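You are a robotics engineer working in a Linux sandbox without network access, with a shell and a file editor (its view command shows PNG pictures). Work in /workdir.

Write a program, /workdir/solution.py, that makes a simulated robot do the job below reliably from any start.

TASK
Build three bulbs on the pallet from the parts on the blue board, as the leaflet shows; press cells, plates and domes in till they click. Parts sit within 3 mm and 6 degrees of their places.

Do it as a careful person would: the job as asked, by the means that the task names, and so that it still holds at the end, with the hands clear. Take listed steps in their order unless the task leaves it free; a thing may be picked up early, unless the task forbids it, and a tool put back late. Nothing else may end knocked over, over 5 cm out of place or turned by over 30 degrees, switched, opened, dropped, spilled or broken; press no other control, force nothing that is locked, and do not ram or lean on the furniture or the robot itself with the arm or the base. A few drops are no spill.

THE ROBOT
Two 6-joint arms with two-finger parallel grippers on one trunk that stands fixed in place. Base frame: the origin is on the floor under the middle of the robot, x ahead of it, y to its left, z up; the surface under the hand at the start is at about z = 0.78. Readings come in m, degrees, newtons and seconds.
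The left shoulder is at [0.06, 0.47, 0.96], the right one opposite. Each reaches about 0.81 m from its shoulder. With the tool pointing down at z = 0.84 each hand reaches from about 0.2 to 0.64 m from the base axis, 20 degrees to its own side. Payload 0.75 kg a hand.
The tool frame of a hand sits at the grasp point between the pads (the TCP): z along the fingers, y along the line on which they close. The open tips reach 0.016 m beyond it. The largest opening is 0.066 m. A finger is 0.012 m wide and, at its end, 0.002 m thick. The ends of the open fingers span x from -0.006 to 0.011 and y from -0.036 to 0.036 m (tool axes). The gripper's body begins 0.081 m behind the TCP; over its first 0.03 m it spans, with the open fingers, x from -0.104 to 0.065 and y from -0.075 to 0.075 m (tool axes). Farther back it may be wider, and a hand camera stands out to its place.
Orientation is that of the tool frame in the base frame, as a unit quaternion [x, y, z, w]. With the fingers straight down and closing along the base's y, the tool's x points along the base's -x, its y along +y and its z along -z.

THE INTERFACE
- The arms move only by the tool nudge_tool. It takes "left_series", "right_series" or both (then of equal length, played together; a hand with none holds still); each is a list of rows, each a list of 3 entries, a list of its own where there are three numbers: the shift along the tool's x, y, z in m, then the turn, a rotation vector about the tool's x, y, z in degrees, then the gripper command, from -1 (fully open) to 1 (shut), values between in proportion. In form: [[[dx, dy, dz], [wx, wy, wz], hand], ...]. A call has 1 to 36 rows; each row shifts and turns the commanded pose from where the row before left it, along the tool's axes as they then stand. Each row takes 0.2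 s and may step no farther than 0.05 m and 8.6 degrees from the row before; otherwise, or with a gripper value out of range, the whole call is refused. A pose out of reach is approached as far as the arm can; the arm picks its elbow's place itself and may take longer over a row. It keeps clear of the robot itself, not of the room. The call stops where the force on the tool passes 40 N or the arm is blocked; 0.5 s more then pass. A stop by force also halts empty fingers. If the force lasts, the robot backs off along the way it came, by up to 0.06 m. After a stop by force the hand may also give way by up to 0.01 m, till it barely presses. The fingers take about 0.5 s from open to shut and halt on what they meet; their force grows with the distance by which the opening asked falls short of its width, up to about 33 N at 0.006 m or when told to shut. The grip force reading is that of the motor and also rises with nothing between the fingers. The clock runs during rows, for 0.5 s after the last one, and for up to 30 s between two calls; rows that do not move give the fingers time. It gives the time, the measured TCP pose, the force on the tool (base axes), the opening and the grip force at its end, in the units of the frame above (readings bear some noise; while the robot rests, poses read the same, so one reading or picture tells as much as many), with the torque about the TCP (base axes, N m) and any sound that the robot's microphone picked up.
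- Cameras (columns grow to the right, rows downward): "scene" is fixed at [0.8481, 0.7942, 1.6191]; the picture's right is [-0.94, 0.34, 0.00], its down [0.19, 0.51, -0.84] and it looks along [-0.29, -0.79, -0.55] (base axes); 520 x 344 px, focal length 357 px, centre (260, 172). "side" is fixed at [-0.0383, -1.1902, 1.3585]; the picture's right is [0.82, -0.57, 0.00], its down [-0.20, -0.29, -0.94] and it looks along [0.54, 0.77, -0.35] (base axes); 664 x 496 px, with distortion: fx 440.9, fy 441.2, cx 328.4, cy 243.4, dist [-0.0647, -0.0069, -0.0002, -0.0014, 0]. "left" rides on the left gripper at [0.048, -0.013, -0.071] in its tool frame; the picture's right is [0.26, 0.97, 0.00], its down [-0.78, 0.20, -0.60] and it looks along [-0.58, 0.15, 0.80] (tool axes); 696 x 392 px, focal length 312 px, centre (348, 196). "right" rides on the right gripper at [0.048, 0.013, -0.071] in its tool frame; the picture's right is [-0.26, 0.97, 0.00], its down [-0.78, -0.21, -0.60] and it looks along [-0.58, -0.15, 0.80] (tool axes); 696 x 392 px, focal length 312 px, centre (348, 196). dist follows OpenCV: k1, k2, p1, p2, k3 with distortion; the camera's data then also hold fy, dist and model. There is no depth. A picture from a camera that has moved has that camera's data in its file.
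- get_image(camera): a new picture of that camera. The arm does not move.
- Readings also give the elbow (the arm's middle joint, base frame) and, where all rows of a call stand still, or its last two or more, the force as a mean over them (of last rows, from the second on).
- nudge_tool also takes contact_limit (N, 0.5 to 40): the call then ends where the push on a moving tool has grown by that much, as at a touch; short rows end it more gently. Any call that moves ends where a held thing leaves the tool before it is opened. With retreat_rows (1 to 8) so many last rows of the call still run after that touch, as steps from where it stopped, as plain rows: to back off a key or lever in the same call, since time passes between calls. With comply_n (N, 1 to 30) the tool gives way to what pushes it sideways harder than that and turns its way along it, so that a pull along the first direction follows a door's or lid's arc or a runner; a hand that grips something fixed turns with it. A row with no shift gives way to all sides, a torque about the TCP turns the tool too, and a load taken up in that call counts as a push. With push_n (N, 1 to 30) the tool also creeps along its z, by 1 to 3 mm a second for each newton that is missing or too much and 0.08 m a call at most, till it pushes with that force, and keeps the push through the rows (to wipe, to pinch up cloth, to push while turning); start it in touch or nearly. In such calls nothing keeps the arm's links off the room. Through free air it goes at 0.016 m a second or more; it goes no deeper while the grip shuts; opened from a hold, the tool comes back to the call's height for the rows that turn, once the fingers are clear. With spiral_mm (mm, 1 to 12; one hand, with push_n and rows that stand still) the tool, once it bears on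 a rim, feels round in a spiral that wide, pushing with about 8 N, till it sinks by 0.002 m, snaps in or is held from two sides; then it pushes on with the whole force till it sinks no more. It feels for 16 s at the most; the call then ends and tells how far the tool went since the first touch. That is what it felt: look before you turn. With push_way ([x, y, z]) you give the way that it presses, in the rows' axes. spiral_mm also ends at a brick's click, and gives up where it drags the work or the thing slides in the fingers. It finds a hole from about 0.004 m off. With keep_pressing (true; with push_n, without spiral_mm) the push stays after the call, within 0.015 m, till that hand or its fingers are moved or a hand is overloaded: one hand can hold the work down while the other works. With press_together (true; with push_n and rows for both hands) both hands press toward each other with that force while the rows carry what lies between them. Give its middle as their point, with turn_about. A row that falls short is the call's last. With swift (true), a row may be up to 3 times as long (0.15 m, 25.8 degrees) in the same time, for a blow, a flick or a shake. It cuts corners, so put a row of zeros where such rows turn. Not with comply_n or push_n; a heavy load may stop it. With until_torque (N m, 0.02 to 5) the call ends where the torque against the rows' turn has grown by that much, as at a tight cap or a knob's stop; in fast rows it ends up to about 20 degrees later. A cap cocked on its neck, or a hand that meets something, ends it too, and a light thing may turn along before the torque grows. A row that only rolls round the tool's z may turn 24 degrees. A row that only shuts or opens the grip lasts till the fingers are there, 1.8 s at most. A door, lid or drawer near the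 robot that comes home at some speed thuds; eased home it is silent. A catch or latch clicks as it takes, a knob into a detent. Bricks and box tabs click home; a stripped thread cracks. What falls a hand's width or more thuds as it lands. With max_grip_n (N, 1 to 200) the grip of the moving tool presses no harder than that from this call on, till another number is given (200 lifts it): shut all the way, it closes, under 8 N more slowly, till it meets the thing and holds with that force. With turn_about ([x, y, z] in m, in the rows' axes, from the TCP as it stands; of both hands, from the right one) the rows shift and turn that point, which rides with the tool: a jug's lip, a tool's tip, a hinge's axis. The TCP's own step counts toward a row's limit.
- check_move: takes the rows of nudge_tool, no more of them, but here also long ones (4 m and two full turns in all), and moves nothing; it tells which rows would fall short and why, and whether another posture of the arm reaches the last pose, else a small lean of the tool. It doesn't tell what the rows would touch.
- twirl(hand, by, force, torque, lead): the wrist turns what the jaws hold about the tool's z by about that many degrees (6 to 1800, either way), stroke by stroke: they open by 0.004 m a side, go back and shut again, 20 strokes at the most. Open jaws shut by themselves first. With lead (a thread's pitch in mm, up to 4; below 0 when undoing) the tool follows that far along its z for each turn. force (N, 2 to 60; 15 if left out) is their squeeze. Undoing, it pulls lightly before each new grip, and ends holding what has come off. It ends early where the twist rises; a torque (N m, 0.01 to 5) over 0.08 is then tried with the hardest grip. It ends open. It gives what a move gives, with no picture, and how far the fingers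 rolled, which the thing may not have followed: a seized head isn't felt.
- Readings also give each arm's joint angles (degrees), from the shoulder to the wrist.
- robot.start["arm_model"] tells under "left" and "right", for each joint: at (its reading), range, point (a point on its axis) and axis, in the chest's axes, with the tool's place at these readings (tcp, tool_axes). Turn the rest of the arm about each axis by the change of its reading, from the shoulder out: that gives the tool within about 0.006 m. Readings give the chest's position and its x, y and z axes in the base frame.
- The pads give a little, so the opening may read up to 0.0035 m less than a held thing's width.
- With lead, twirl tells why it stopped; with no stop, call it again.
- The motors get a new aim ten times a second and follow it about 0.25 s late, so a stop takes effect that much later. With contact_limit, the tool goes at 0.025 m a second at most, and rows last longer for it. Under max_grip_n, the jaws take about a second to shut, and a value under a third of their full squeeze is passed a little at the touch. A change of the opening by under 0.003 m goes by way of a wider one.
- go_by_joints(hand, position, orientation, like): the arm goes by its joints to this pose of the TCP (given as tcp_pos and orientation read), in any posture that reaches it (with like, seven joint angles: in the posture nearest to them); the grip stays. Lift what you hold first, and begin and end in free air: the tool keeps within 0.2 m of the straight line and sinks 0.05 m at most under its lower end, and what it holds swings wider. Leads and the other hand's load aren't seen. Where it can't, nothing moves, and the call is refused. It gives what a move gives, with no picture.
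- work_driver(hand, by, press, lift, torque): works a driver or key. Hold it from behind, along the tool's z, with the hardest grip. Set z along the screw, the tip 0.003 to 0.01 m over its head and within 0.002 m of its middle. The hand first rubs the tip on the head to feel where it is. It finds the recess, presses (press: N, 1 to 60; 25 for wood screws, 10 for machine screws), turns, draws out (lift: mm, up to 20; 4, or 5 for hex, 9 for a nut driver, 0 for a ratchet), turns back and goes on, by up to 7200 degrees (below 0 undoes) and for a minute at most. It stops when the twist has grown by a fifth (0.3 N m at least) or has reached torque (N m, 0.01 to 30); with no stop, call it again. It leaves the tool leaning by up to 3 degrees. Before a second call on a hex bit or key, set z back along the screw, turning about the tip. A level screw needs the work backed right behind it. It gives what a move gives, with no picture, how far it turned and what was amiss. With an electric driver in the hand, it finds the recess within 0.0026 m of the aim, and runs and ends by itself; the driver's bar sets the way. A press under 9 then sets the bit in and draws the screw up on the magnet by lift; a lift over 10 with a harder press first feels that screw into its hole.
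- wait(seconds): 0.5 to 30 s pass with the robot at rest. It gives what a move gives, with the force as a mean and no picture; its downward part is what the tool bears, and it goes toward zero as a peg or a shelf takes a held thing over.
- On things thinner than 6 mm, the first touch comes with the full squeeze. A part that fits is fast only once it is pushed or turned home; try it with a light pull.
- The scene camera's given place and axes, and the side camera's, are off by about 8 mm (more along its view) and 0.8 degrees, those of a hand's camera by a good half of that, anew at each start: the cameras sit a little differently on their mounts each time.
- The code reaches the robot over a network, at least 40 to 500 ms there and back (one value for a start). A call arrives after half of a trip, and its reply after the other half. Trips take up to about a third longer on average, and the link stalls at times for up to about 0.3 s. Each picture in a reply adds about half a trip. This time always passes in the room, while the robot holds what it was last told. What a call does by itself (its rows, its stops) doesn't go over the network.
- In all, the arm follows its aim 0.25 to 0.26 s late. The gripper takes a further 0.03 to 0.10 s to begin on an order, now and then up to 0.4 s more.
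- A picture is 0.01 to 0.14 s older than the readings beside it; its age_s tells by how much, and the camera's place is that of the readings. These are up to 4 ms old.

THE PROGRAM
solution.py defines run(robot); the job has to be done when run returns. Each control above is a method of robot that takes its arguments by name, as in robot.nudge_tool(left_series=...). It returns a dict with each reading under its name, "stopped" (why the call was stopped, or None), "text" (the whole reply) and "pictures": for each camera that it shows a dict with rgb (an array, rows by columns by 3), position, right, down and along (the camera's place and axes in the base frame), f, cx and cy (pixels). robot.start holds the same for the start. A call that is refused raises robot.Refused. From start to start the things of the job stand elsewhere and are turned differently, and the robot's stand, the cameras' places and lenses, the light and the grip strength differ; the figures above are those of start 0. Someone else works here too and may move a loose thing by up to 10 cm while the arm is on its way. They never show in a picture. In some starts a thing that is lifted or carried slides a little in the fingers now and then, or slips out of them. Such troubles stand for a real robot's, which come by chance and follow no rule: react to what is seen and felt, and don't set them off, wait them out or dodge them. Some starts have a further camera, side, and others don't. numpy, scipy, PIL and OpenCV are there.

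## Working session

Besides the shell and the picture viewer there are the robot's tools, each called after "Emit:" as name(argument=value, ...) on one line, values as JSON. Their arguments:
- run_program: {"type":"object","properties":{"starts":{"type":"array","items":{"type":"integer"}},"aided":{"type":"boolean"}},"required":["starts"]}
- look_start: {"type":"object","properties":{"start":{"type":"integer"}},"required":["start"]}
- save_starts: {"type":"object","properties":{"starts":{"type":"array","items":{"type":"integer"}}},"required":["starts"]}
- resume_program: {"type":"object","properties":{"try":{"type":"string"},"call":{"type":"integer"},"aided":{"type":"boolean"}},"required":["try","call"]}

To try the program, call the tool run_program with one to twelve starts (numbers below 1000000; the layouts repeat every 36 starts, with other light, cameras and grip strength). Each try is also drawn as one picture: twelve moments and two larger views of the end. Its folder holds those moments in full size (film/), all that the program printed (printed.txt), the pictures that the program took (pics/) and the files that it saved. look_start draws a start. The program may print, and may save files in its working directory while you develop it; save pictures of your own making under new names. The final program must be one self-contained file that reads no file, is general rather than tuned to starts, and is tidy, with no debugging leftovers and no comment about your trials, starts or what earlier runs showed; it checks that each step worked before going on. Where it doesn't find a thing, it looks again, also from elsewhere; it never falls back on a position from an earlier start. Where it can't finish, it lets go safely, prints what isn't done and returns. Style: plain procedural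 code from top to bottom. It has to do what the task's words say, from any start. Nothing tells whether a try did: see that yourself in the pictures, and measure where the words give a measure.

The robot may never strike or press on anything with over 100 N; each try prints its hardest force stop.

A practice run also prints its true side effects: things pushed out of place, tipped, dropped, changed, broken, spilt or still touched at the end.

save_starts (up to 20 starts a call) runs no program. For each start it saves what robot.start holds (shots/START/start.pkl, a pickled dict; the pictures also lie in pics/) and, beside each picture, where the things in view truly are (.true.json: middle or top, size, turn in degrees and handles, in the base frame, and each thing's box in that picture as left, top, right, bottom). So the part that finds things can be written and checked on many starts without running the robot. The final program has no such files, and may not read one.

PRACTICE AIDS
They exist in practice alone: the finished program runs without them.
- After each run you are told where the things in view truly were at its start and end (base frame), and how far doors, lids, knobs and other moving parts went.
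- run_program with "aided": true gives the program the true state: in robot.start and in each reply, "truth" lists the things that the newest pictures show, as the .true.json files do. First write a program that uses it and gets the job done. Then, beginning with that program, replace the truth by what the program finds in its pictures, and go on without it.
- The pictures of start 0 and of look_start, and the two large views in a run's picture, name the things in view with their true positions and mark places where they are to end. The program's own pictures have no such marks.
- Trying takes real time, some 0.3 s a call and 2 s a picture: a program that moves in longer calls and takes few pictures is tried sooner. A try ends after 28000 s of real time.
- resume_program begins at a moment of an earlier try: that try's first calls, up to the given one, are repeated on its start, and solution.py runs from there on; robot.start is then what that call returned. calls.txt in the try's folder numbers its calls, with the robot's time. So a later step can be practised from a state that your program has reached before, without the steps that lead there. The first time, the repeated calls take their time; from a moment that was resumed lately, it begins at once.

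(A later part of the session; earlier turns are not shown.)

```bash
cd /workdir && cat src/2_cam.py src/5_go.py
```

```text
# ---------------------------------------------------------------- pictures and edges

def picture_pose(picture):
    u, _, v = np.linalg.svd(np.array([picture["right"], picture["down"], picture["along"]]).T)
    return pose(picture["position"], u @ v)


def make_view(picture, frame):
    return {"rgb": picture["rgb"], "frame": frame, "f": picture["f"],
            "centre": np.array([picture["cx"], picture["cy"]]) - 0.5}


def project(view, points, frame=None):
    frame = view["frame"] if frame is None else frame
    local = (np.asarray(points) - frame[:3, 3]) @ frame[:3, :3]
    pixels = local[..., :2] / np.maximum(local[..., 2:], 1e-3) * view["f"] + view["centre"]
    return np.clip(pixels, -9000, 9000)


def sample(image, pixels):
    """Values of an image at an array of pixels; zero outside it."""
    flat = np.ascontiguousarray(pixels, np.float32).reshape(-1, 2)
    width = 4096 if len(flat) > 4096 else max(len(flat), 1)
    grid = np.resize(flat, (max(-(-len(flat) // width), 1), width, 2))
    values = cv2.remap(image, grid, None, cv2.INTER_LINEAR).reshape((-1,) + image.shape[2:])
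    return values[:len(flat)].reshape(pixels.shape[:-1] + image.shape[2:])


def smooth(view, sigma=0.7):
    return cv2.GaussianBlur(view["rgb"].astype(np.float32), (0, 0), sigma)


def fill_hull(mask, pixels, value=1):
    cv2.fillConvexPoly(mask, cv2.convexHull(np.round(pixels).astype(np.int32)), value)


def free_of_fingers(view, mount, width):
    """The mask of the pixels that the fingers leave free."""
    hidden = np.zeros(view["rgb"].shape[:2], np.uint8)
    for side in (-1, 1):
        for shape in (FINGER_WEDGE, FINGER_ROOT):
            fill_hull(hidden, project(view, (shape + [0, width / 2, 0]) * [1, side, 1], mount))
    hidden[[0, -1]] = hidden[:, [0, -1]] = 1
    return 1 - cv2.dilate(hidden, np.ones((5, 5), np.uint8))


def image_normals(view, points, tangents, outwards, frame=None):
    """Pixels of points on an edge, and there the edge's normal towards its outer side."""
    pixels = project(view, points, frame)
    along = unit(project(view, points + 1e-4 * tangents, frame) - pixels)
    normals = np.stack([-along[:, 1], along[:, 0]], -1)
    facing = ((project(view, points + 1e-4 * outwards, frame) - pixels) * normals).sum(1)
    return pixels, normals * np.where(facing < 0, -1, 1)[:, None]


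def seek_edges(image, free, pixels, normals, reach, least, channel=None):
    """Along each normal, the steepest fall of the image within reach: its pixel, and if it counts."""
    offsets = np.arange(-reach - 1.5, reach + 1.51, 0.5)
    line = pixels[:, None] + offsets[None, :, None] * normals[:, None]
    index = np.arange(len(pixels))
    profile = sample(image, line)
    if channel is not None:
        profile = profile[index, :, channel]
    fall = profile[:, :-4] - profile[:, 4:]
    seen = sample(free, line) > 0
    fall = fall * (seen[:, :-4] & seen[:, 4:])
    best = np.argmax(fall[:, 1:-1], 1) + 1
    before, peak, after = fall[index, best - 1], fall[index, best], fall[index, best + 1]
    found = (peak > least) & (peak >= before) & (peak >= after) & (np.minimum(before, after) > 0)
    offset = offsets[best + 2] + 0.25 * (before - after) / np.minimum(before - 2 * peak + after, -1e-6)
    return pixels + normals * np.where(found, offset, 0)[:, None], found


def slopes(function, sizes):
    """A function's value at zero and its Jacobian there."""
    value = function(np.zeros(len(sizes)))
    steps = np.diag(np.asarray(sizes) * 1e-3)
    return value, np.array([(function(step) - value) / step.sum() for step in steps]).T


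def trust(misses, reach):
    return 1 / (1 + (4 * misses / reach) ** 2) ** 2


def random_search(score, sizes, rounds):
    """The best of ever narrower clouds of guesses."""
    random = np.random.default_rng(0)
    best = np.zeros(len(sizes))
    top = score(best)
    for scale, count in rounds:
        for guess in best + random.normal(size=(count, len(sizes))) * sizes * scale:
            value = score(guess)
            if value > top:
                best, top = guess, value
    return best


# ---------------------------------------------------------------- finding the board

def blueness(view):
    rgb = smooth(view, 1.2)
    return (rgb[..., 2] - rgb[..., 0]) / (rgb[..., 2] + rgb[..., 0] + 20)


def on_board(points, margin=0.0):
    return (abs(points[..., 0]) < BOARD_HALF[0] + margin) & (abs(points[..., 1]) < BOARD_HALF[1] + margin)


def find_board(views):
    """The board's rough pose in the robot's frame, and how well it stands out as a blue oblong."""
    cell = 0.005
    xs, ys = np.arange(-0.1, 1.0, cell), np.arange(-1.0, 1.0, cell)
    grid = np.stack([*np.meshgrid(xs, ys, indexing="ij"), np.full((len(xs), len(ys)), BOARD_Z)], -1)
    votes, seen = np.zeros(grid.shape[:2], np.float32), np.zeros(grid.shape[:2], np.float32)
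    for view in views:
        pixels = project(view, grid)
        free = view.get("free", np.ones(view["rgb"].shape[:2], np.uint8))
        votes += sample(((blueness(view) > 0.15) * free).astype(np.float32), pixels)
        seen += sample(free, pixels)
    blue = np.minimum(1.5 * votes / np.maximum(seen, 1), 1)
    span = np.arange(-92, 93) * cell
    patch = np.stack([*np.meshgrid(span, span, indexing="ij"), np.zeros((len(span),) * 2)], -1)
    best = (-1.0, None)
    for yaw in sorted(np.arange(-20, 21, 2.0), key=abs):
        local = patch @ turn([0, 0, yaw])
        inside = on_board(local) & ~(abs(local[..., :2] - [PALLET_X, 0]) < PALLET_HALF).all(-1)
        around = on_board(local, 0.05) & ~on_board(local)
        kernel = (inside / inside.sum() - around / around.sum()).astype(np.float32)
        match = cv2.filter2D(blue, -1, kernel, borderType=cv2.BORDER_CONSTANT)
        i, j = np.unravel_index(np.argmax(match), match.shape)
        if match[i, j] > best[0] + 0.005:
            best = (match[i, j], pose([xs[i], ys[j], 0], turn([0, 0, yaw])))
    return best[1], best[0]


# ---------------------------------------------------------------- calibration

def finger_edges(view, mount, width):
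    points, tangents, outwards = [], [], []
    for side in (-1, 1):
        mirror = np.array([1, side, 1])
        for (start, end), count, out in zip(FINGER_EDGES, (10, 30, 30), ([0, 0, 1], [-1, 0, 0], [1, 1, 1])):
            points.append((np.linspace(start, end, count + 4)[2:-2] + [0, width / 2, 0]) * mirror)
            tangents.append(np.tile((end - start) * mirror, (count, 1)))
            outwards.append(np.tile(out * mirror, (count, 1)))
    points = np.vstack(points)
    return (points,) + image_normals(view, points, unit(np.vstack(tangents)), np.vstack(outwards), mount)


def calibrate_mount(arm, views):
    """Find how the camera sits on the hand, from the outlines of the fingers."""
    sizes = np.array([0.004] * 3 + [0.4] * 3)
    bright = [smooth(view).max(2) for view in views]
    backdrop = np.max([b for b, view in zip(bright, views) if view["width"] > FULL_OPENING - 0.001], 0)
    backdrop = cv2.GaussianBlur(np.clip(backdrop, 50, 130), (0, 0), 2)
    points, _, normals = finger_edges(views[0], arm["read_mount"], FULL_OPENING)

    def contrast(shift):
        pixels = project(views[0], points, shifted(arm["read_mount"], shift))
        return (sample(backdrop, pixels + 3 * normals) - sample(backdrop, pixels - 3 * normals)).sum()

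    error = np.r_[random_search(contrast, sizes[:3], ((1.2, 2500), (0.4, 400), (0.15, 200))), 0, 0, 0]
    whole = np.ones(backdrop.shape, np.uint8)
    for reach in (8, 6, 4, 3, 2, 2):
        mount = nudged(arm["read_mount"], error)
        normal, pull = np.diag(1 / sizes ** 2), -error / sizes ** 2
        for view, image in zip(views, bright):
            spots, pixels, ways = finger_edges(view, mount, view["width"])
            edges, found = seek_edges(-image, whole, pixels, ways, reach, 20)
            misses, jacobian = slopes(
                lambda step: ((project(view, spots, nudged(mount, step)) - edges) * ways).sum(1), sizes)
            weights = found * trust(misses, reach)
            normal += jacobian.T @ (weights[:, None] * jacobian)
            pull -= jacobian.T @ (weights * misses)
        error = error + np.linalg.solve(normal, pull)
    arm["mount"] = nudged(arm["read_mount"], error)


def landmarks():
    """Points on the edges of the board and its fixtures, their outward directions and a channel."""
    points, outwards, channels = [], [], []
    for x, half, z, channel in ((0, BOARD_HALF, BOARD_Z, 0), (PALLET_X, PALLET_HALF, PALLET_Z, 1)):
        for out in spokes(4).round():
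            middle = np.array([x, 0, z]) + out * [*half, 0]
            side = cross(UP, out) * [*half, 0] * 0.95
            count = int(np.linalg.norm(side) / 0.0035)
            points.append(np.linspace(middle - side, middle + side, count))
            outwards.append(np.tile(out, (count, 1)))
            channels += [channel] * count
    rims = [((*xy, top), radius, 1) for xy, radius, top in HOLDERS]
    rims += [(socket, radius, sense) for socket in SOCKETS for radius, sense in zip(SOCKET_RADII, (1, -1))]
    for centre, radius, sense in rims:
        count = int(8 + 800 * radius)
        points.append(circle(centre, radius, count))
        outwards.append(sense * spokes(count))
        channels += [1] * count
    return np.vstack(points), np.vstack(outwards), np.array(channels)


def camera_pose(arm, view, errors=None):
    return true_pose(arm, view["read"], errors) @ arm["mount"]


def camera_slopes(arm, view):
    """How the camera's pose changes with the arm's errors."""
    frame = camera_pose(arm, view)
    return slopes(lambda step: step_between(frame, camera_pose(arm, view, arm["errors"] + step)), ERROR_SIZES)[1]


def landmark_image(view, rough):
    """Channel 0 falls outwards at the board's edge, and channel 1 at a fixture's rim."""
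    rgb = smooth(view)
    if not rough:
        return np.dstack([rgb[..., 2] - rgb[..., 0], rgb[..., 0]])
    blue = blueness(view) > 0.12
    dark = ~blue & (rgb.max(2) < 120)
    return np.dstack([cv2.GaussianBlur(10.0 * blue - 10.0 * dark, (0, 0), 0.6), 0 * blue]).astype(np.float32)


def landmark_evidence(arm, view, reach):
    """What one picture's landmarks say about the arm's errors, as normal equations."""
    frame = view["frame"] = camera_pose(arm, view)
    points, outwards, channels = landmarks()
    pixels, normals = image_normals(view, points, np.cross(UP, outwards), outwards)
    seen = (sample(view["free"], pixels) > 0) & ((points - frame[:3, 3]) @ frame[:3, 2] > 0.03)
    if not seen.any():
        return 0.0, 0.0, 0, 0
    points, pixels, normals = points[seen], pixels[seen], normals[seen]
    image = landmark_image(view, rough=reach > 10)
    edges, found = seek_edges(image, view["free"], pixels, normals, reach, 12, channels[seen])
    misses, jacobian = slopes(lambda step: ((project(view, points, nudged(frame, step)) - edges) * normals).sum(1),
                              [0.01] * 3 + [1] * 3)
    weights = found * trust(misses, reach) / max(1.0, reach / 6) ** 2
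    normal = jacobian.T @ (weights[:, None] * jacobian)
    damping = np.linalg.inv(np.eye(6) + normal @ np.diag([0.0002 ** 2] * 3 + [0.04 ** 2] * 3))
    chain = camera_slopes(arm, view)
    information = chain.T @ damping @ normal @ chain
    pull = information @ arm["errors"] - chain.T @ damping @ jacobian.T @ (weights * misses)
    return information, pull, int((found & (abs(misses) < 0.8)).sum()), len(points)


def learn_errors(arm, views, reaches):
    """Fold the landmarks of these pictures into the arm's errors. Gives the share that fit."""
    for reach in reaches:
        information, pull, fitting, seen = [sum(column) for column in
                                            zip(*[landmark_evidence(arm, view, reach) for view in views])]
        arm["errors"] = np.linalg.solve(arm["information"] + information, arm["pull"] + pull)
    arm["information"] = arm["information"] + information
    arm["pull"] = arm["pull"] + pull
    for view in views:
        view["frame"] = camera_pose(arm, view)
    return fitting / max(seen, 1)


def snapshot(job, hand):
    arm = job[hand]
    picture = job["robot"].get_image(camera=hand)["pictures"][hand]
    view = make_view(picture, None)
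    view.update(hand=hand, width=opening(job, hand), read=picture_pose(picture) @ inverse(arm["read_mount"]))
    view.update(frame=camera_pose(arm, view), free=free_of_fingers(view, arm["mount"], view["width"]))
    return view


def calibrate(arm, views):
    """Learn the camera's mount and the arm's errors from scratch. True if the landmarks fit."""
    calibrate_mount(arm, views)
    for view in views:
        view["free"] = free_of_fingers(view, arm["mount"], view["width"])
    random = np.random.default_rng(0)
    for attempt in range(12):
        arm.update(information=np.diag(1 / ERROR_SIZES ** 2), pull=np.zeros(len(ERROR_SIZES)),
                   errors=0.6 * min(attempt, 1) * random.normal(size=len(ERROR_SIZES)) * ERROR_SIZES)
        arm["fit"] = learn_errors(arm, views, (110, 80, 60, 40, 25, 15, 8, 6, 4, 3, 2, 2))
        if arm["fit"] > 0.5:
            return True
    return False


def new_arm(start, hand):
    read = read_pose(start, hand)
    mount = inverse(read) @ picture_pose(start["pictures"][hand])
    return {"shoulder": np.array(start["chest position"]) + start["arm_model"][hand]["point"][1],
            "base": np.eye(4), "errors": np.zeros(len(ERROR_SIZES)), "aim": read, "grip": -1.0,
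            "slack": np.zeros(6), "bias": np.zeros(6), "read_mount": mount, "mount": mount, "held": None}
# ---------------------------------------------------------------- getting about

TRAVEL_Z = 1.0


def travel(job, hand, target, height=TRAVEL_Z):
    """Rise, cross over at a safe height and come down to the target."""
    arm = job[hand]
    start = tool_pose(job, hand)
    ends = [within_reach(arm, shifted(end, UP * max(height - end[2, 3], 0))) for end in (start, target)]
    rolls = [posture(arm, end)[3] for end in ends]
    if abs(rolls[0] - rolls[1]) > 120:
        middle = (ends[0][:3, 3] + ends[1][:3, 3]) / 2
        ends.insert(1, within_reach(arm, pose(middle, pointing(outward(arm, middle) - sum(rolls) / 2))))
    return move(job, hand, *ends, target, pace=0.04)


def within_reach(arm, target):
    """The pose itself, or else the same drawn in towards the shoulder."""
    inward = -turn([0, 0, outward(arm, target[:3, 3])])[:, 0]
    for _ in range(40):
        if posture(arm, target)[0] < 0.59:
            break
        target = shifted(target, 0.005 * inward)
    return target


def park(job, hand):
    arm = job[hand]
    place = apply(arm["base"], arm["shoulder"] + [0.22, 0, 0.1])
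    if np.linalg.norm(tool_pose(job, hand)[:3, 3] - place) > 0.04:
        travel(job, hand, pose(place, pointing(outward(arm, place))))


def viewing_pose(arm, target, distance, slant, yaw):
    """The tool's pose that shows the target just above the fingertips, seen at this slant."""
    axes = pointing(yaw, slant - 20)
    return pose(target - distance * pointing(yaw, slant)[:, 2] - axes @ arm["read_mount"][:3, 3], axes)


def survey_poses(arm):
    """Poses from which this arm overlooks its share of the board."""
    poses = []
    for k, y in enumerate((-0.38, -0.23, -0.08, 0.08, 0.23, 0.38)):
        for x, slants, swing in ((-0.08, (5, 15, 25), 25), (0.11, (22, 32, 40), -20)):
            target = np.array([x, y, BOARD_Z])
            yaw = 0.6 * outward(arm, target) + swing * (-1) ** k
            for slant in slants:
                option = viewing_pose(arm, target, 0.28 / np.cos(np.radians(slant)), slant, yaw)
                if reachable(arm, option):
                    poses.append(option)
                    break
    return poses


def set_up(robot):
    """Find the board, overlook it with both hands and calibrate them on it."""
    start = robot.start
    job = {"robot": robot, "reply": start, "survey": []}
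    views = [make_view(start["pictures"]["scene"], picture_pose(start["pictures"]["scene"]))]
    for hand in HANDS:
        job[hand] = new_arm(start, hand)
        view = make_view(start["pictures"][hand], picture_pose(start["pictures"][hand]))
        views.append(dict(view, free=free_of_fingers(view, job[hand]["mount"], opening(job, hand))))
    board, _ = find_board(views)
    for hand in HANDS:
        job[hand]["base"] = inverse(board)
    for hand, other in (HANDS, HANDS[::-1]):
        park(job, other)
        poses = survey_poses(job[hand])
        views = []
        for target in (poses[-8:] if hand == "left" else poses[:10]):
            travel(job, hand, target, height=0)
            views.append(snapshot(job, hand))
        set_grip(job, hand, 0.0)
        views.append(snapshot(job, hand))
        set_grip(job, hand, -1.0)
        calibrate(job[hand], views)
        job["survey"] += views
    return job
```

```bash
cd /workdir && cat src/3_parts.py
```

```text
# ---------------------------------------------------------------- the parts' shapes

KINDS = ("housing", "cell", "plate", "dome")

# Each part is a turned body: its (radius, height) from the foot up, in mm.
PROFILES = {
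    "housing": [(11.8, 0), (11.9, 8.3), (15.5, 8.5), (17, 20), (18.4, 27), (19.8, 33), (21.6, 39.5), (23.8, 46),
                (26.5, 52.5), (29.6, 59), (32.1, 64.5), (33.2, 67.5), (33.6, 71.9)],
    "cell": [(8.9, 0), (9.2, 0.6), (9.2, 18.2), (10.7, 18.3), (10.7, 22.4), (9.2, 22.5), (9.2, 63.8), (8.2, 64.6)],
    "plate": [(30.1, 0.4), (30.1, 1.4), (5.3, 1.6), (5.3, 15)],
    "dome": [(30.5, 0), (30.5, 2.2), (33.4, 2.3), (33.6, 7), (32.9, 13), (30.9, 19), (27.8, 25), (23.6, 30),
             (18.4, 34.1), (12.8, 37.4), (6.5, 39.3), (1, 40)]}
# Further edges on them: radius, height, the way in which the part's colour fades, the way they face.
MARKS = {
    "housing": [(33.6, 71.9, 1, 0, 0, 1), (31.6, 71.9, -1, 0, 0, 1), (10, 0, -1, 0, 0, -1)],
    "cell": [(10.7, 18.3, 0, 1, 1, 0), (9, 22.5, 1, -1, 1, 0), (9.3, 50.1, 0, 1, 1, 0), (9, 56.8, 0, -1, 1, 0)],
    "plate": [(5.3, 1.6, -1, 1, 1, 0)],
    "dome": []}
# The heights at which a part's outline has another colour than the part.
OFF_COLOUR = {"housing": [], "cell": [(17, 23.5), (49.5, 57.5)], "plate": [(1.55, 16)], "dome": []}
COLOUR = {"housing": "white", "cell": "blue", "plate": "white", "dome": "white"}
CONTRAST = {"white": 0.27, "blue": 0.6}
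# The share of a part's outline that lies on edges in good pictures.
USUAL_SUPPORT = {"housing": 0.78, "cell": 0.62, "plate": 0.88, "dome": 0.86}


def build_shape(kind):
    corners = np.array([(0, 0)] + PROFILES[kind] + [(0, PROFILES[kind][-1][1])], float) / 1000
    runs = np.diff(corners, axis=0)
    normals = unit(runs[:, ::-1] * [1, -1])
    sides = [np.r_[start + share * run, normal] for start, run, normal in zip(corners, runs, normals)
             for count in [int(run[1] / 0.0025)] for share in (np.arange(count) + 0.5) / max(count, 1)]
    return {"corners": corners[1:-1], "normals": normals, "sides": np.array(sides), "height": corners[-1, 1],
            "radius": corners[:, 0].max(), "middle": UP * corners[-1, 1] / 2,
            "discs": np.r_[corners[1:-1], np.array(sides)[:, :2]],
            "marks": np.array(MARKS[kind], float).reshape(-1, 6) * [0.001, 0.001, 1, 1, 1, 1]}


SHAPES = {kind: build_shape(kind) for kind in KINDS}


def revolved(pairs, ways):
    """Points or directions from their (outward, upward) parts and level outward ways."""
    return pairs[..., :1] * ways + pairs[..., 1:2] * UP


def outline(kind, eye):
    """The edges of a part as seen from a point in its own frame: points on them, and there
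    the normals of the planes through edge and eye, on the side where the part's colour fades."""
    shape = SHAPES[kind]
    ways = spokes(60 if shape["radius"] > 0.02 else 28)
    rings = revolved(shape["corners"][:, None], ways)
    below, above = [revolved(normals[:, None], ways) for normals in (shape["normals"][:-1], shape["normals"][1:])]
    lower, upper = [((eye - rings) * faces).sum(-1, keepdims=True) for faces in (below, above)]
    turning = (lower * upper < 0)[..., 0]
    sides = shape["sides"]
    cosines = (sides[:, 0] - sides[:, 3] / sides[:, 2] * (eye[2] - sides[:, 1])) / (np.hypot(*eye[:2]) + 1e-9)
    sides, swing = sides[abs(cosines) < 1], np.arccos(cosines[abs(cosines) < 1])
    angles = np.arctan2(eye[1], eye[0]) + np.r_[swing, -swing]
    sides, grazed = np.r_[sides, sides], np.stack([np.cos(angles), np.sin(angles), 0 * angles], -1)
    points = np.r_[rings[turning], revolved(sides[:, :2], grazed)]
    planes = np.r_[(abs(upper) * below + abs(lower) * above)[turning], revolved(sides[:, 2:], grazed)]
    keep = ~covered(shape, points, eye, behind=True)
    for low, high in OFF_COLOUR[kind]:
        keep &= (points[:, 2] < low / 1000) | (points[:, 2] > high / 1000)
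    marks, fading, facing = [revolved(shape["marks"][:, None, k:k + 2], ways).reshape(-1, 3) for k in (0, 2, 4)]
    across = unit(np.cross(eye - marks, np.cross(UP, marks)))
    across *= np.sign((across * fading).sum(1, keepdims=True))
    shown = ((unit(eye - marks) * facing).sum(1) > 0.15) & ~covered(shape, marks, eye, behind=False)
    return np.r_[points[keep], marks[shown]], np.r_[unit(planes[keep]), across[shown]]


def covered(shape, points, eye, behind):
    """Which lines of sight pass through the body before these points, or also behind them."""
    rays = eye - points
    shares = (shape["discs"][:, 1] - points[:, 2:]) / np.where(abs(rays[:, 2:]) < 1e-6, 1e-6, rays[:, 2:])
    radii = np.hypot(points[:, :1] + shares * rays[:, :1], points[:, 1:2] + shares * rays[:, 1:2])
    return ((radii < shape["discs"][:, 0] - 0.0003) & (behind | (shares > 1e-3)) & (shares < 1)).any(1)


def surface(kind, count=16):
    """Points all over a part, in its own frame."""
    return revolved(SHAPES[kind]["discs"][:, None], spokes(count)).reshape(-1, 3)


def gap_to_part(part, points):
    """About how far points are from a part; below zero inside it."""
    local = apply(inverse(part["pose"]), points)
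    radii, heights = SHAPES[part["kind"]]["corners"].T
    beside = np.hypot(local[..., 0], local[..., 1]) - np.interp(local[..., 2], heights, radii)
    gap = np.maximum(beside, np.maximum(-local[..., 2], local[..., 2] - heights[-1]))
    if part["kind"] in ("plate", "dome"):
        over = local[..., 2] - np.interp(np.hypot(local[..., 0], local[..., 1]), radii[:0:-1], heights[:0:-1])
        gap = np.where(over > 0, np.minimum(gap, np.maximum(over, beside + radii.min() - radii.max())), gap)
    return gap


def middle(part):
    return apply(part["pose"], SHAPES[part["kind"]]["middle"])


def tilt(frame):
    return angle_between(frame[:3, 2], UP)


# ---------------------------------------------------------------- fitting parts to pictures

def board_colour(views):
    """The colour of the board in one camera: the measure for its other colours."""
    xs, ys = np.meshgrid(np.linspace(-0.11, 0.11, 30), np.linspace(-0.37, 0.37, 90))
    grid = np.stack([xs, ys, np.full_like(xs, BOARD_Z)], -1)
    colours = [sample(view["rgb"], project(view, grid))[sample(view["free"], project(view, grid)) > 0]
               for view in views]
    return np.median(np.vstack(colours), axis=0)


def add_colours(view, board):
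    """Keep the picture in shares of the board's colour, and how white and how cell-blue it is."""
    view["shares"] = shares = (smooth(view) / board).astype(np.float32)
    view["white"] = 0.25 * shares[..., 0] + 0.16 * shares[..., 2]
    view["blue"] = shares[..., 2] - shares[..., 0]


def seen_outline(kind, place, view):
    """A part's outline in a picture: points, their planes' normals, pixels, and normals in the picture."""
    points, planes = outline(kind, apply(inverse(place), view["frame"][:3, 3]))
    points, planes = apply(place, points), planes @ place[:3, :3].T
    return points, planes, project(view, points), unit(planes @ view["frame"][:3, :2])


def edge_evidence(kind, place, pivot, view, reach):
    """For each point of a part's outline in a picture: by how many pixels it misses an edge,
    whether there is one, and how the miss grows as the part shifts and turns about the pivot."""
    frame, free = view["frame"], view["free"]
    points, planes, pixels, normals = seen_outline(kind, place, view)
    depths = (points - frame[:3, 3]) @ frame[:3, 2]
    seen = (sample(free, pixels + 2 * normals) * sample(free, pixels - 2 * normals) > 0) & (depths > 0.03)
    if not seen.any():
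        return np.zeros(0), np.zeros(0, bool), np.zeros((0, 6))
    points, planes, pixels, normals = points[seen], planes[seen], pixels[seen], normals[seen]
    edges, found = seek_edges(view[COLOUR[kind]], free, pixels, normals, reach, 0.15 * CONTRAST[COLOUR[kind]])
    gains = view["f"] / depths[seen] / np.linalg.norm(planes @ frame[:3, :2], axis=1)
    return (((pixels - edges) * normals).sum(1), found,
            gains[:, None] * np.c_[planes, np.radians(np.cross(points - apply(place, pivot), planes))])


def fit_part(kind, guess, views, reaches, sizes=(0.01, 0.01, 0.01, 15, 15, 15), pivot=None):
    """Move a part from a guess, which is good to about these sizes, onto the edges in the pictures.
    Gives the part, with the number of outline points in view and the share that lie on edges."""
    pivot = SHAPES[kind]["middle"] if pivot is None else pivot
    start = guess @ pose(pivot)
    current, stiffness = start, 1 / np.array(sizes, float) ** 2
    for reach in reaches:
        place = current @ pose(-pivot)
        misses, found, jacobian = [np.concatenate(column) for column in
                                   zip(*[edge_evidence(kind, place, pivot, view, reach) for view in views])]
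        weights = found * trust(misses, 1.5 * reach) / max(1.0, reach / 3) ** 2
        normal = np.diag(stiffness) + jacobian.T @ (weights[:, None] * jacobian)
        pull = stiffness * step_between(current, start) - jacobian.T @ (weights * misses)
        current = nudged(current, np.linalg.solve(normal, pull))
    return {"kind": kind, "pose": current @ pose(-pivot), "seen": len(misses),
            "support": float((found * np.exp(-(misses / 1.2) ** 2)).sum() / max(len(misses), 1)),
            "spread": np.sqrt(np.diag(np.linalg.inv(normal)))}


def views_of(views, place, radius=0.03):
    """The pictures that show some of the surroundings of a place, those that show most first."""
    ring = circle(place, radius, 12)
    shown = [sample(view["free"], project(view, ring)).mean() / np.linalg.norm(view["frame"][:3, 3] - place)
             for view in views]
    return [views[k] for k in np.argsort(shown)[::-1] if shown[k] > 0.5]


# ---------------------------------------------------------------- finding parts

WORK_AREA = ((-0.16, 0.225), (-0.53, 0.53))

# How parts show from above: kind, the heights and the two radii of a ring that has the part's colour
# from all sides, and the ways to lie there as (tilt, height of the middle, number of directions).
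SIGNS = [("housing", (0.852, 0.86), (0.026, 0.033), [(0, 0.821, 1)]),
         ("housing", (0.797, 0.81), (0.0, 0.024), [(75, 0.806, 20), (180, 0.821, 1)]),
         ("cell", (0.792, 0.805, 0.825), (0.0, 0.009), [(0, 0.8123, 1), (0, 0.8203, 1), (45, 0.81, 20), (90, 0.793, 20)]),
         ("plate", (0.783, 0.791, 0.799), (0.012, 0.03), [(0, 0.801, 1)]),
         ("dome", (0.79, 0.802, 0.815), (0.0, 0.033), [(0, 0.808, 1), (180, 0.806, 1)])]


def part_colour(view, kind):
    """The mask of the pixels that have the colour of such a part."""
    red, green, blue = np.moveaxis(view["shares"], 2, 0)
    if kind == "cell":
        return ((red < 0.6 * np.maximum(green, blue)) & (np.maximum(green, blue) > 0.3)).astype(np.float32)
    return ((view["white"] > 0.42) & (blue < 0.72 * red)).astype(np.float32)


def colour_share(views, masks, points):
    """For each point, the share of the pictures that show it in which it lies on the mask."""
    votes, seen = 0.0, 0.0
    for view, mask in zip(views, masks):
        pixels = project(view, points)
        free = sample(view["free"], pixels)
        votes, seen = votes + sample(mask, pixels) * free, seen + free
    return votes / (seen + 0.1)


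def likely_spots(views, masks, heights, radii, area):
    """The middles of rings that lie on the masks from all sides, with little of them around."""
    cell = 0.003
    grid = np.stack(np.meshgrid(*[np.arange(*span, cell) for span in area], heights, indexing="ij"), -1)
    votes = (colour_share(views, masks, grid) ** 2).astype(np.float32)
    distance = cell * np.hypot(*np.mgrid[-16:17, -16:17])
    ring, around = (distance >= radii[0]) & (distance <= radii[1]), abs(distance - radii[1] - 0.007) < 0.005
    strength = cv2.filter2D(votes, -1, ring / ring.sum() - around / around.sum(), borderType=cv2.BORDER_CONSTANT)
    level, strength = strength.argmax(2), strength.max(2)
    peaks = np.argwhere((strength == ndimage.maximum_filter(strength, 7)) & (strength > 0.15))
    return [grid[i, j, level[i, j]] for i, j in sorted(peaks, key=lambda peak: -strength[tuple(peak)])]


def flipped(frame, about):
    return frame @ turned_about(about, [180, 0, 0])


def merit(part):
    """How sure it is that a fitted part is there: about 1 for a real one."""
    likely = 0.8 if tilt(part["pose"]) > 120 else 1.0
    return likely * part["support"] / USUAL_SUPPORT[part["kind"]] * part["seen"] / (part["seen"] + 10)


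def is_resting(part):
    return MAT_Z - 0.007 < apply(part["pose"], surface(part["kind"]))[:, 2].min() < PALLET_Z + 0.012


def shows_capacitor(part, views):
    points = apply(part["pose"], np.vstack([circle(UP * height, 0.0045, 8) for height in (0.004, 0.008, 0.012)]))
    return colour_share(views, [(view["white"] < 0.5).astype(np.float32) for view in views], points).mean() > 0.3


def slid_into_place(kind, guess, views, span):
    """The guess slid to where the part's colour fades most across its outline, and how much it does."""
    steps = np.arange(-span, span + 0.001, 0.0025)
    shifts = np.stack(np.meshgrid(steps, steps, [0.0]), -1).reshape(-1, 3)
    centre = apply(guess, SHAPES[kind]["middle"])
    fading, count = 0.0, 10.0
    for view in views:
        pixels, normals = [column[::3] for column in seen_outline(kind, guess, view)[2:]]
        pixels = pixels + (project(view, centre + shifts) - project(view, centre))[:, None]
        inner, outer = pixels - 2.5 * normals, pixels + 2.5 * normals
        free = sample(view["free"], inner) * sample(view["free"], outer)
        fall = sample(view[COLOUR[kind]], inner) - sample(view[COLOUR[kind]], outer)
        fading = fading + (np.clip(fall / CONTRAST[COLOUR[kind]], -0.3, 1) * free).sum(1)
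        count = count + free.sum(1)
    return (fading / count).max(), shifted(guess, shifts[np.argmax(fading / count)])


def face_circuit_board(part, views):
    """Spin a cell's frame so that its x points to the green circuit board on its side."""
    masks = [(view["shares"][..., 1] > 1.2 * view["shares"][..., [0, 2]].max(2)).astype(np.float32) for view in views]
    board = np.array([(0.0105, y, z) for y in (-0.006, 0, 0.006) for z in (0.032, 0.04, 0.046, 0.06, 0.065, 0.07)])
    frames = [part["pose"] @ pose(rotation=turn([0, 0, spin])) for spin in range(0, 360, 10)]
    green = colour_share(views, masks, np.array([apply(frame, board) for frame in frames])).mean(1)
    part.update(pose=frames[np.argmax(ndimage.uniform_filter1d(green, 5, mode="wrap"))], sided=True)


def best_fit(kind, spot, ways, views):
    """The best fit of a part that stands or lies in one of these ways near a spot."""
    guesses = [pose([*spot[:2], height], turn([0, 0, yaw]) @ turn([0, lean, 0])) @ pose(-SHAPES[kind]["middle"])
               for lean, height, count in ways for yaw in np.arange(count) * 360 / count]
    slid = [slid_into_place(kind, guess, views[:5], 0.03 if len(guesses) > 9 else 0.01) for guess in guesses]
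    parts = [fit_part(kind, guess, views, reaches) for _, guess in sorted(slid, key=lambda pair: pair[0])[-4:]
             for reaches in ((9, 7, 5, 3, 2, 2), (4, 3, 3, 2, 2))]
    part = max(parts, key=lambda part: merit(part) * is_resting(part))
    if kind == "plate" and not shows_capacitor(part, views):
        part["pose"] = flipped(part["pose"], 0.0009 * UP)
    if kind == "cell":
        face_circuit_board(part, views)
    return dict(part, views=views)


def overlap(one, other):
    """Whether two parts would be in the same place."""
    reach = sum(0.006 if part["kind"] == "cell" else 0.02 for part in (one, other))
    ends = [apply(part["pose"], np.linspace(0.3, 1.7, 5)[:, None] * SHAPES[part["kind"]]["middle"])[:, :2]
            for part in (one, other)]
    return np.linalg.norm(ends[0][:, None] - ends[1], axis=2).min() < reach


def find_parts(views, wanted, known=(), area=WORK_AREA):
    """The parts that the pictures seem to show beside the known ones, the surest first.
    The search for a kind ends once the wanted number of them is sure."""
    found = []
    for kind, heights, radii, ways in SIGNS:
        masks = [part_colour(view, kind) for view in views]
        for spot in likely_spots(views, masks, heights, radii, area) if wanted.get(kind) else []:
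            sure = apart([part for part in found if merit(part) > 0.85], known)
            if sum(part["kind"] == kind for part in sure) >= wanted[kind]:
                break
            near = views_of(views, spot)[:6]
            if near and all(gap_to_part(part, spot) > 0 for part in sure + list(known)):
                part = best_fit(kind, spot, ways, near)
                coloured = colour_share(views, masks, apply(part["pose"], surface(kind))).mean()
                if merit(part) > 0.4 and is_resting(part) and coloured > 0.33:
                    found.append(part)
    return apart(found, known)


def apart(parts, known):
    """Those of the parts that have their place to themselves, or are the surest there."""
    kept = []
    for part in sorted(parts, key=merit, reverse=True):
        if not any(overlap(part, other) for other in kept + list(known)):
            kept.append(part)
    return kept


# ---------------------------------------------------------------- the leaflet and the pallet

LEAFLET_HALF, LEAFLET_LEAN = 0.21, 27.0


def level_pose(x, y, yaw):
    return pose([x, y, 0.0], turn([0, 0, yaw]))


def contrast_across(views, points, outwards):
    """How much whiter the pictures are on the inner side of these points than on the outer."""
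    total = 0.0
    for view in views:
        inner, outer = [project(view, points + sense * 0.002 * outwards) for sense in (-1, 1)]
        fall = np.clip(sample(view["white"], inner) - sample(view["white"], outer), -0.1, 0.3)
        total = total + (fall * sample(view["free"], inner) * sample(view["free"], outer)).sum(-1)
    return total


def find_leaflet(views):
    """The pose of the middle of the leaflet's foot; z runs up its face and x into it."""
    along, up = np.linspace(-LEAFLET_HALF, LEAFLET_HALF, 40), np.linspace(0, 0.2, 20)
    points = np.array([(0, y, 0) for y in along] + [(0, side * LEAFLET_HALF, z) for side in (-1, 1) for z in up])
    outwards = np.array([(-0.7, 0, -0.7)] * 40 + [(0, -1, 0)] * 20 + [(0, 1, 0)] * 20)
    face = pose(MAT_Z * UP, turn([0, LEAFLET_LEAN, 0]))
    best = np.array([0.16, 0.0, 0.0])
    for reach, count in (((0.05, 0, 8), (41, 1, 21)), ((0, 0.15, 0), (1, 101, 1)), ((0.003, 0.004, 0.5), (7, 7, 5))):
        guesses = best + np.stack(np.meshgrid(*map(np.linspace, -np.array(reach), reach, count)), -1).reshape(-1, 3)
        frames = [level_pose(*guess) @ face for guess in guesses]
        scores = contrast_across(views, np.array([apply(frame, points) for frame in frames]),
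                                 np.array([outwards @ frame[:3, :3].T for frame in frames]))
        best = guesses[np.argmax(scores)]
    return level_pose(*best) @ face
```

```bash
cd /workdir && cat src/4_plan.py exp.py pl.py data.py
```

```text
# ---------------------------------------------------------------- keeping clear

def box_points(low, high, step):
    """Points on the faces of a box."""
    grid = np.stack(np.meshgrid(*[np.linspace(a, b, int((b - a) / step) + 2) for a, b in zip(low, high)]), -1)
    return grid[((grid == low) | (grid == high)).any(-1)]


# The gripper in the tool's frame: its carriage, its two cameras and its wrist; and one finger.
GRIPPER_BODY = np.vstack([box_points((-0.03, -0.075, -0.1), (0.03, 0.075, -0.055), 0.02),
                          box_points((0.04, -0.035, -0.095), (0.065, 0.035, -0.065), 0.02),
                          box_points((-0.108, -0.03, -0.135), (-0.055, 0.03, -0.085), 0.02),
                          box_points((-0.035, -0.04, -0.24), (0.035, 0.04, -0.12), 0.035)])
FINGER = np.vstack([(1 - share) * corners[:4] + share * corners[4:] for share in np.linspace(0, 1, 7)
                    for corners in (FINGER_WEDGE, (FINGER_WEDGE + FINGER_WEDGE[[2, 3, 1, 0, 6, 7, 5, 4]]) / 2)])
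# The table, the board, and what stands behind and beside the work: the belt's things, the press, the trays.
FURNITURE = [((-0.16, -9, 0), (9, 9, MAT_Z)),
             ((-BOARD_HALF[0], -BOARD_HALF[1], 0), (*BOARD_HALF, BOARD_Z)),
             ((0.23, -9, 0), (9, 9, 0.87)), ((0.29, -9, 0), (9, 9, 9)),
             ((-0.16, -9, 0), (9, -0.57, 0.85)), ((-0.16, 0.62, 0), (9, 9, 0.87))]


def gripper_points(width):
    finger = FINGER + [0, width / 2, 0]
    return np.vstack([GRIPPER_BODY, finger, finger * [1, -1, 1]])


def gap_to_box(points, low, high):
    return np.maximum(np.array(low) - points, points - np.array(high)).max(-1)


def socket_top(job, socket):
    return apply(job["pallet"], SOCKETS[socket])


def gaps(job, points, skip=(), furniture=FURNITURE):
    """About how far each point is from the nearest thing, the parts to be skipped aside."""
    gap = np.min([gap_to_box(points, *box) for box in furniture] + [gap_to_box(
        apply(inverse(job["leaflet"]), points), (0, -LEAFLET_HALF, -0.1), (0.2, LEAFLET_HALF, 0.3))], axis=0)
    low = points[..., 2] < 0.96
    spots = points[low]
    near = [gap[low], gap_to_box(apply(inverse(job["pallet"]), spots), (PALLET_X - PALLET_HALF[0], -PALLET_HALF[1], 0),
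                                 (PALLET_X + PALLET_HALF[0], PALLET_HALF[1], PALLET_Z))]
    posts = HOLDERS + [(top[:2], SOCKET_RADII[0], top[2]) for top in apply(job["pallet"], SOCKETS)]
    near += [np.maximum(np.hypot(spots[:, 0] - x, spots[:, 1] - y) - radius, spots[:, 2] - top)
             for (x, y), radius, top in posts]
    near += [gap_to_part(part, spots) for part in job["parts"] if not any(part is other for other in skip)]
    gap[low] = np.min(near, axis=0)
    return gap


def room_for(job, tools, width, skip=()):
    """For each pose of the tool, the room that is left beyond a margin that grows from the tips on."""
    points = gripper_points(width)
    margins = np.minimum(0.0015 + 0.08 * (FINGERTIP[2] - points[:, 2]), 0.012)
    return (gaps(job, np.array([apply(tool, points) for tool in tools]), skip) - margins).min(1)


# ---------------------------------------------------------------- ways to hold the parts

DOME_CENTRE = 0.007 * UP
HOVER = 0.045


def make_grasp(kind, spot, depth, lean, width, force, reads, cost):
    """Fingers that close along the part's y at a spot of it, lean about that line and reach so deep
    past it; how far they open before, how hard they squeeze, and what opening then reads."""
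    axes = pointing(0, lean)
    tip = np.array(spot) + depth * axes[:, 2]
    return {"kind": kind, "tool": pose(tip - axes @ FINGERTIP, axes), "spot": np.array(spot), "lean": lean,
            "width": width, "force": force, "reads": reads, "cost": cost + (lean / 60) ** 2}


def lip_grasps(lean):
    height = 0.0675 + 0.003 * abs(np.sin(np.radians(lean)))
    return [make_grasp("housing", (0, side * 0.0322, height), 0, lean, 0.018, 14, (0.0006, 0.0045), 0)
            for side in (-1, 1)]


GRASPS = ([grasp for lean in (-30, -15, 0, 15, 30, 42) for grasp in lip_grasps(lean)]
          + [make_grasp("housing", (0, 0, 0.04), 0.002, lean, 0.062, 15, (0.036, 0.052), -0.5) for lean in (65, 75, 90)]
          + [make_grasp("cell", (0, 0, 0.06), 0.003, lean, 0.036, 25, (0.015, 0.027), 0)
             for lean in (-75, -60, -45, -30, -15, 0, 15, 30, 45, 60, 75)]
          + [make_grasp("plate", (0, 0, 0.0088), 0.003, lean, 0.026, 30, (0.007, 0.013), 0)
             for lean in (-30, -15, 0, 15, 30, 45)]
          + [make_grasp("dome", DOME_CENTRE, -0.008, lean, FULL_OPENING, 15, (0.052, 0.0652), 0)
             for lean in (-30, -15, 0, 15, 30, 45)])


def backed_off(tool, distance=HOVER):
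    return shifted(tool, -distance * tool[:3, 2])


def strain(arm, tool):
    """What it costs the arm to work at a pose: it is least exact when stretched or near its limits."""
    length, twist, bend, roll = posture(arm, tool)
    if not reachable(arm, tool):
        return np.inf
    return sum(max(excess, 0) ** 2 for excess in (
        (length - 0.51) / 0.035, (0.25 - length) / 0.03, (abs(twist) - 40) / 40, (35 - bend) / 10, (bend - 108) / 8,
        (abs(roll) - 130) / 20, abs(roll) / 150, angle_between(tool[:3, 2], -UP) / 45))


def working_poses(job, part, skip):
    """For each hand and grasp, the cheapest pose of the tool at a part that can be reached,
    left again and is clear of everything: {(hand, number of the grasp): (cost, pose)}."""
    best = {}
    for number, grasp in enumerate(GRASPS):
        if grasp["kind"] != part["kind"]:
            continue
        options = []
        for spin in np.arange(0, 360, 15):
            tool = part["pose"] @ pose(rotation=turn([0, 0, spin])) @ grasp["tool"]
            awkward = 3 * np.sin(np.radians(spin)) ** 2 if part.get("sided") else 0
            for hand in HANDS if tool[2, 2] < -0.15 else ():
                cost = strain(job[hand], tool)
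                if cost < np.inf and reachable(job[hand], shifted(tool, 0.03 * UP), stretch=0.597):
                    options.append((cost + awkward + 6 * tool[2, 1] ** 2, hand, tool))
        if options:
            rooms = np.min([room_for(job, [backed_off(tool, back) for _, _, tool in options], grasp["width"], skip)
                            for back in (0, 0.02)], axis=0)
            for (cost, hand, tool), room in zip(options, rooms):
                cost += 4 * max(1 - room / 0.006, 0) ** 2
                if room > 0 and cost < best.get((hand, number), (np.inf,))[0]:
                    best[hand, number] = (cost, tool)
    return best


# ---------------------------------------------------------------- planning a move

# The height of each part's foot in a finished bulb.
SEAT_Z = {"housing": 0.813, "cell": 0.803, "plate": 0.879, "dome": 0.883}


def bulb_parts(job, socket):
    return [part for part in job["parts"] if part.get("socket") == socket]


def seat(job, kind, socket):
    """Where a part belongs in one of the bulbs."""
    housings = [part for part in bulb_parts(job, socket) if part["kind"] == "housing" != kind]
    over = apply(housings[0]["pose"], (SEAT_Z[kind] - SEAT_Z["housing"]) * UP) if housings else socket_top(job, socket)
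    return {"kind": kind, "pose": pose([*over[:2], SEAT_Z[kind]]), "socket": socket}


def seat_poses(job, kind, socket):
    target = seat(job, kind, socket)
    if kind == "cell":
        target["pose"] = shifted(target["pose"], 0.015 * UP)
    poses = working_poses(job, target, bulb_parts(job, socket))
    return {key: value for key, value in poses.items() if kind != "cell" or -45 <= GRASPS[key[1]]["lean"] <= 60}


def cheapest(picks, puts):
    """The cheapest hand and grasp that serve both ends of a move."""
    moves = [{"cost": picks[key][0] + puts[key][0] + GRASPS[key[1]]["cost"], "hand": key[0],
              "grasp": GRASPS[key[1]], "pick": picks[key][1], "put": puts[key][1]} for key in picks if key in puts]
    return min(moves, key=lambda option: option["cost"], default={"cost": np.inf})


def free_spots(job, part):
    """Upright poses of a part on the bare board with room around, the roomiest in each stretch of it."""
    xs, ys = np.meshgrid(np.arange(-0.11, 0.111, 0.01), np.arange(-0.36, 0.361, 0.01))
    feet = np.stack([xs, ys, np.full_like(xs, BOARD_Z)], -1).reshape(-1, 3)
    body = surface(part["kind"], 12)
    feet = feet[on_board(feet, -SHAPES[part["kind"]]["corners"][0, 0] * 0.8 - 0.004)]
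    rooms = gaps(job, feet[:, None] + body[::5], [part], furniture=[]).min(1)
    spots = []
    for k in np.argsort(-rooms):
        if rooms[k] > 0.005 and all(np.linalg.norm(feet[k] - spot["pose"][:3, 3]) > 0.055 for spot in spots):
            spots.append({"kind": part["kind"], "pose": pose(feet[k]), "room": rooms[k]})
    return spots


def plan_relay(job, part, picks, puts):
    """The cheapest move to a free spot from which the part can go on to its seat."""
    best = {"cost": np.inf}
    for spot in free_spots(job, part):
        there = working_poses(job, spot, [part])
        first = cheapest(picks, there)
        cost = first["cost"] + cheapest(there, puts)["cost"] + 3 * max(1 - spot["room"] / 0.015, 0) + RELAY_COST
        if cost < best["cost"]:
            best = dict(first, cost=cost, target=spot)
    return best


RELAY_COST = 5.0


def plan_move(job, parts, sockets):
    """The next move that brings one of these parts into or nearer to one of these sockets."""
    kind = parts[0]["kind"]
    picks = [working_poses(job, part, [part]) for part in parts]
    puts = [seat_poses(job, kind, socket) for socket in sockets]
    direct = [[cheapest(pick, put) for put in puts] for pick in picks]
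    pairs = zip(*linear_sum_assignment([[min(option["cost"], 15) for option in row] for row in direct]))
    for i, j in sorted(pairs, key=lambda pair: -min([cost for cost, _ in puts[pair[1]].values()], default=0)):
        best = dict(direct[i][j], target=seat(job, kind, sockets[j]))
        if best["cost"] > RELAY_COST + 4 and picks[i]:
            best = min(best, plan_relay(job, parts[i], picks[i], puts[j]), key=lambda option: option["cost"])
        if best["cost"] < np.inf:
            return dict(best, part=parts[i])
    return None
"""helpers for experiments"""
from core import *
import pickle,core
np.set_printoptions(precision=4,suppress=True,linewidth=160)
def slim(job): return {k:v for k,v in job.items() if k not in('robot',)}
def dump(o,n): pickle.dump(o,open(n,'wb'))
def things(job,r=None):
    r=r or job['robot'].start
    if 'b0' not in job: job['b0']=np.array([t for t in job['robot'].start['truth'] if t['name']=='blue kit board'][0]['centre'][:2]+[0])
    return [dict(t,c=np.array(t['centre'])-job['b0']) for t in r['truth'] if t['name'] in('white housing','wired cell','light plate','opal dome')]
def near(job,name,xy,r=None):
    return min([t for t in things(job,r) if name in t['name']],key=lambda t:np.linalg.norm(t['c'][:2]-xy[:2]))
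def err(job,h,T):
    s=step_between(T,tool_pose(job,h));return np.r_[s[:3]*1000,s[3:]].round(1)
def rows_between(a,b,g,pace):
    P=[a]+line(a,b,pace);return [row_between(p,q,g) for p,q in zip(P,P[1:])]
def jog(job,h,step,n=1,still=0,**k):
    a=job[h];return send(job,h,rows_between(a['aim'],nudged(a['aim'],step),a['grip'],max(np.linalg.norm(step[:3])/n*1.01,0.004))+still_rows(still,a['grip']),**k)
def fix(job,h,T,gain=1,still=0):
    return jog(job,h,gain*step_between(read_pose(job['reply'],h),pose_to_read(job[h],T)),still=still)

class Counted:
    """robot proxy: counts calls, logs sounds"""
    def __init__(s,robot,n=0): s.r=robot;s.n=n;s.start=robot.start;s.verbose=False;s.truth=[robot.start.get('truth')]
    def __getattr__(s,k):
        if k=='Refused': return s.r.Refused
        f=getattr(s.r,k)
        def g(**a):
            r=f(**a);s.n+=1
            if k=='get_image': s.truth.append(r.get('truth'))
            if r.get('stopped') or s.verbose or any('sound' in q or 'heard' in q for q in r):
                print('   call',s.n,k,{q:v for q,v in a.items() if 'series' not in q},'stopped:',r.get('stopped'),{q:v for q,v in r.items() if 'sound' in q or 'heard' in q})
            return r
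        return g
def checkpoint(job,name):
    print('CHECKPOINT',name,'call',job['robot'].n);dump((slim(job),job['robot'].n),name+'.pkl')
def restore(robot,path):
    job,n=pickle.load(open('/workdir/runs/'+path+'.pkl','rb'));job['robot']=Counted(robot,n)
    for h in HANDS: job[h].setdefault('slack',np.zeros(6));job[h].setdefault('bias',np.zeros(6))
    return job
def settle0(job,h,T,tol=.0007,tz=.002,n=6):
    for i in range(n):
        e=step_between(tool_pose(job,h),T)
        if np.linalg.norm(e[:2])<tol and abs(e[2])<tz: break
        fix(job,h,T,.8)
def st(job,h,label='',T=None):
    r=job['reply'];P=tool_pose(job,h)
    print(label,'tip',(apply(P,FINGERTIP)*1000).round(1),'' if T is None else err(job,h,T),'F',r[h+'_ft_force'],'open %.1f'%(r[h+'_opening']*1000),'grip',r[h+'_finger_force'],'lag',(step_between(read_pose(r,h),job[h]['aim'])[:3]*1000).round(1))
def at_tip(p,R): return pose(np.asarray(p)-R@FINGERTIP,R)
def save(v,name): cv2.imwrite(name+'.png',v['rgb'][...,::-1])
def tr(job,name,xy):
    r=job['robot'].get_image(camera='scene')
    try: t=near(job,name,np.array(xy),r);print('  truth',t['name'],t['c'],t['yaw'],t['tilt'],t['foot_top_z']);return t
    except Exception as e: print('no truth',e)
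def jac(arm,read):
    ax,pt=linkage(arm,read)
    return np.array([np.r_[np.radians(cross(a,read[:3,3]-p)),a] for a,p in zip(ax,pt)]).T
def trace(job,h,T,point=FINGERTIP,**k):
    import core
    old=core.advance;o=[]
    def adv(*a,**kk):
        r=old(*a,**kk);o.append((miss_at(job,h,T,point)[:3]*1000).round(1).tolist());return r
    core.advance=adv;ok=settle(job,h,T,point,**k);core.advance=old;print('   settle',ok,*o)
from data import *
import time,sys
from multiprocessing import Pool
def one(s):
    job,T=load(s);colours(job);V=job['survey'];P=find_parts(V,dict.fromkeys(KINDS,3))
    job['parts']=[p for k in KINDS for p in [q for q in P if q['kind']==k][:3]];job['pallet']=np.eye(4);job['leaflet']=find_leaflet(V)
    o=['== %d'%s,'  pcb err '+str([int((np.degrees(np.arctan2(p['pose'][1,0],p['pose'][0,0]))-min(T,key=lambda t:np.linalg.norm(t['c']-middle(p)))['yaw']+180)%360-180) for p in job['parts'] if p['kind']=='cell' and tilt(p['pose'])<9])]
    for k in KINDS:
        l=[];t0=time.time()
        for it in range(8):
            loose=[p for p in job['parts'] if p['kind']==k and 'socket' not in p];so=[i for i in range(3) if not any(p['kind']==k for p in bulb_parts(job,i))]
            if not loose or not so: break
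            m=plan_move(job,loose,so)
            if not m: l.append('NONE');break
            l.append('%s%s t%d>%s L%d c%.0f'%(m['hand'][0],'N' if m['grasp']['width']==.062 else '',tilt(m['part']['pose']),m['target'].get('socket',m['target']['pose'][:2,3].round(2)),m['grasp']['lean'],m['cost']))
            m['part'].update(m['target']);m['part'].pop('sided',0)
        o.append('  %s %.0fs: '%(k,time.time()-t0)+' | '.join(l))
    return '\n'.join(o)
if __name__=='__main__':
    cv2.setNumThreads(1)
    for o in Pool(2).imap(one,STARTS): print(o)
from exp import *
import geo,glob
STARTS=[37,38,39,40,41,42,62,63,65,67]
NAMES={'white housing':'housing','wired cell':'cell','light plate':'plate','opal dome':'dome'}
def truths(lists):
    b0=np.array([t for L in lists if L for t in L if t['name']=='blue kit board'][0]['centre'][:2]+[0]);out=[]
    for L in lists:
        for t in L or []:
            c=np.array(t['centre'])-b0 if 'centre' in t else None
            if c is not None and not any(o['name']==t['name'] and np.linalg.norm(o['c']-c)<.012 for o in out): out.append(dict(t,c=c,kind=NAMES.get(t['name'])))
    return out
def load(s):
    job,L=pickle.load(open(f'/workdir/runs/023_start{s}/survey.pkl','rb'));return job,truths(L)
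def colours(job):
    for h in HANDS:
        V=[v for v in job['survey'] if v['hand']==h];b=job[h]['board']=board_colour(V)
        for v in V: add_colours(v,b)
def draw(v,parts,s=3,crop=None,r=.055):
    im=cv2.resize(v['rgb'],None,fx=s,fy=s,interpolation=cv2.INTER_CUBIC)
    for p in parts:
        P,_=outline(p['kind'],apply(inverse(p['pose']),v['frame'][:3,3]))
        for u in (project(v,apply(p['pose'],P))+.5)*s-.5: cv2.circle(im,tuple(int(round(a)) for a in u),1,(255,0,0),-1)
    if crop is not None:
        u=project(v,crop)*s;R=int(r*v['f']/((crop-v['frame'][:3,3])@v['frame'][:3,2])*s)
        im=cv2.resize(cv2.getRectSubPix(im,(2*R,2*R),(float(u[0]),float(u[1]))),(340,340),interpolation=cv2.INTER_AREA)
    return im
def from_truth(t,V):
    k=t['kind'];best=None;m=SHAPES[k]['middle'] if k!='cell' else UP*.037
    VV=views_of(V,t['c'])
    for a in (np.arange(0,360,30) if t['tilt']>3 else [0]):
        R=turn([0,0,a])@turn([0,t['tilt'],0]);p=fit_part(k,pose(t['c']-R@m,R),VV,(8,5,3,2,2))
        if best is None or p['support']>best['support']: best=p
    return best,VV
```

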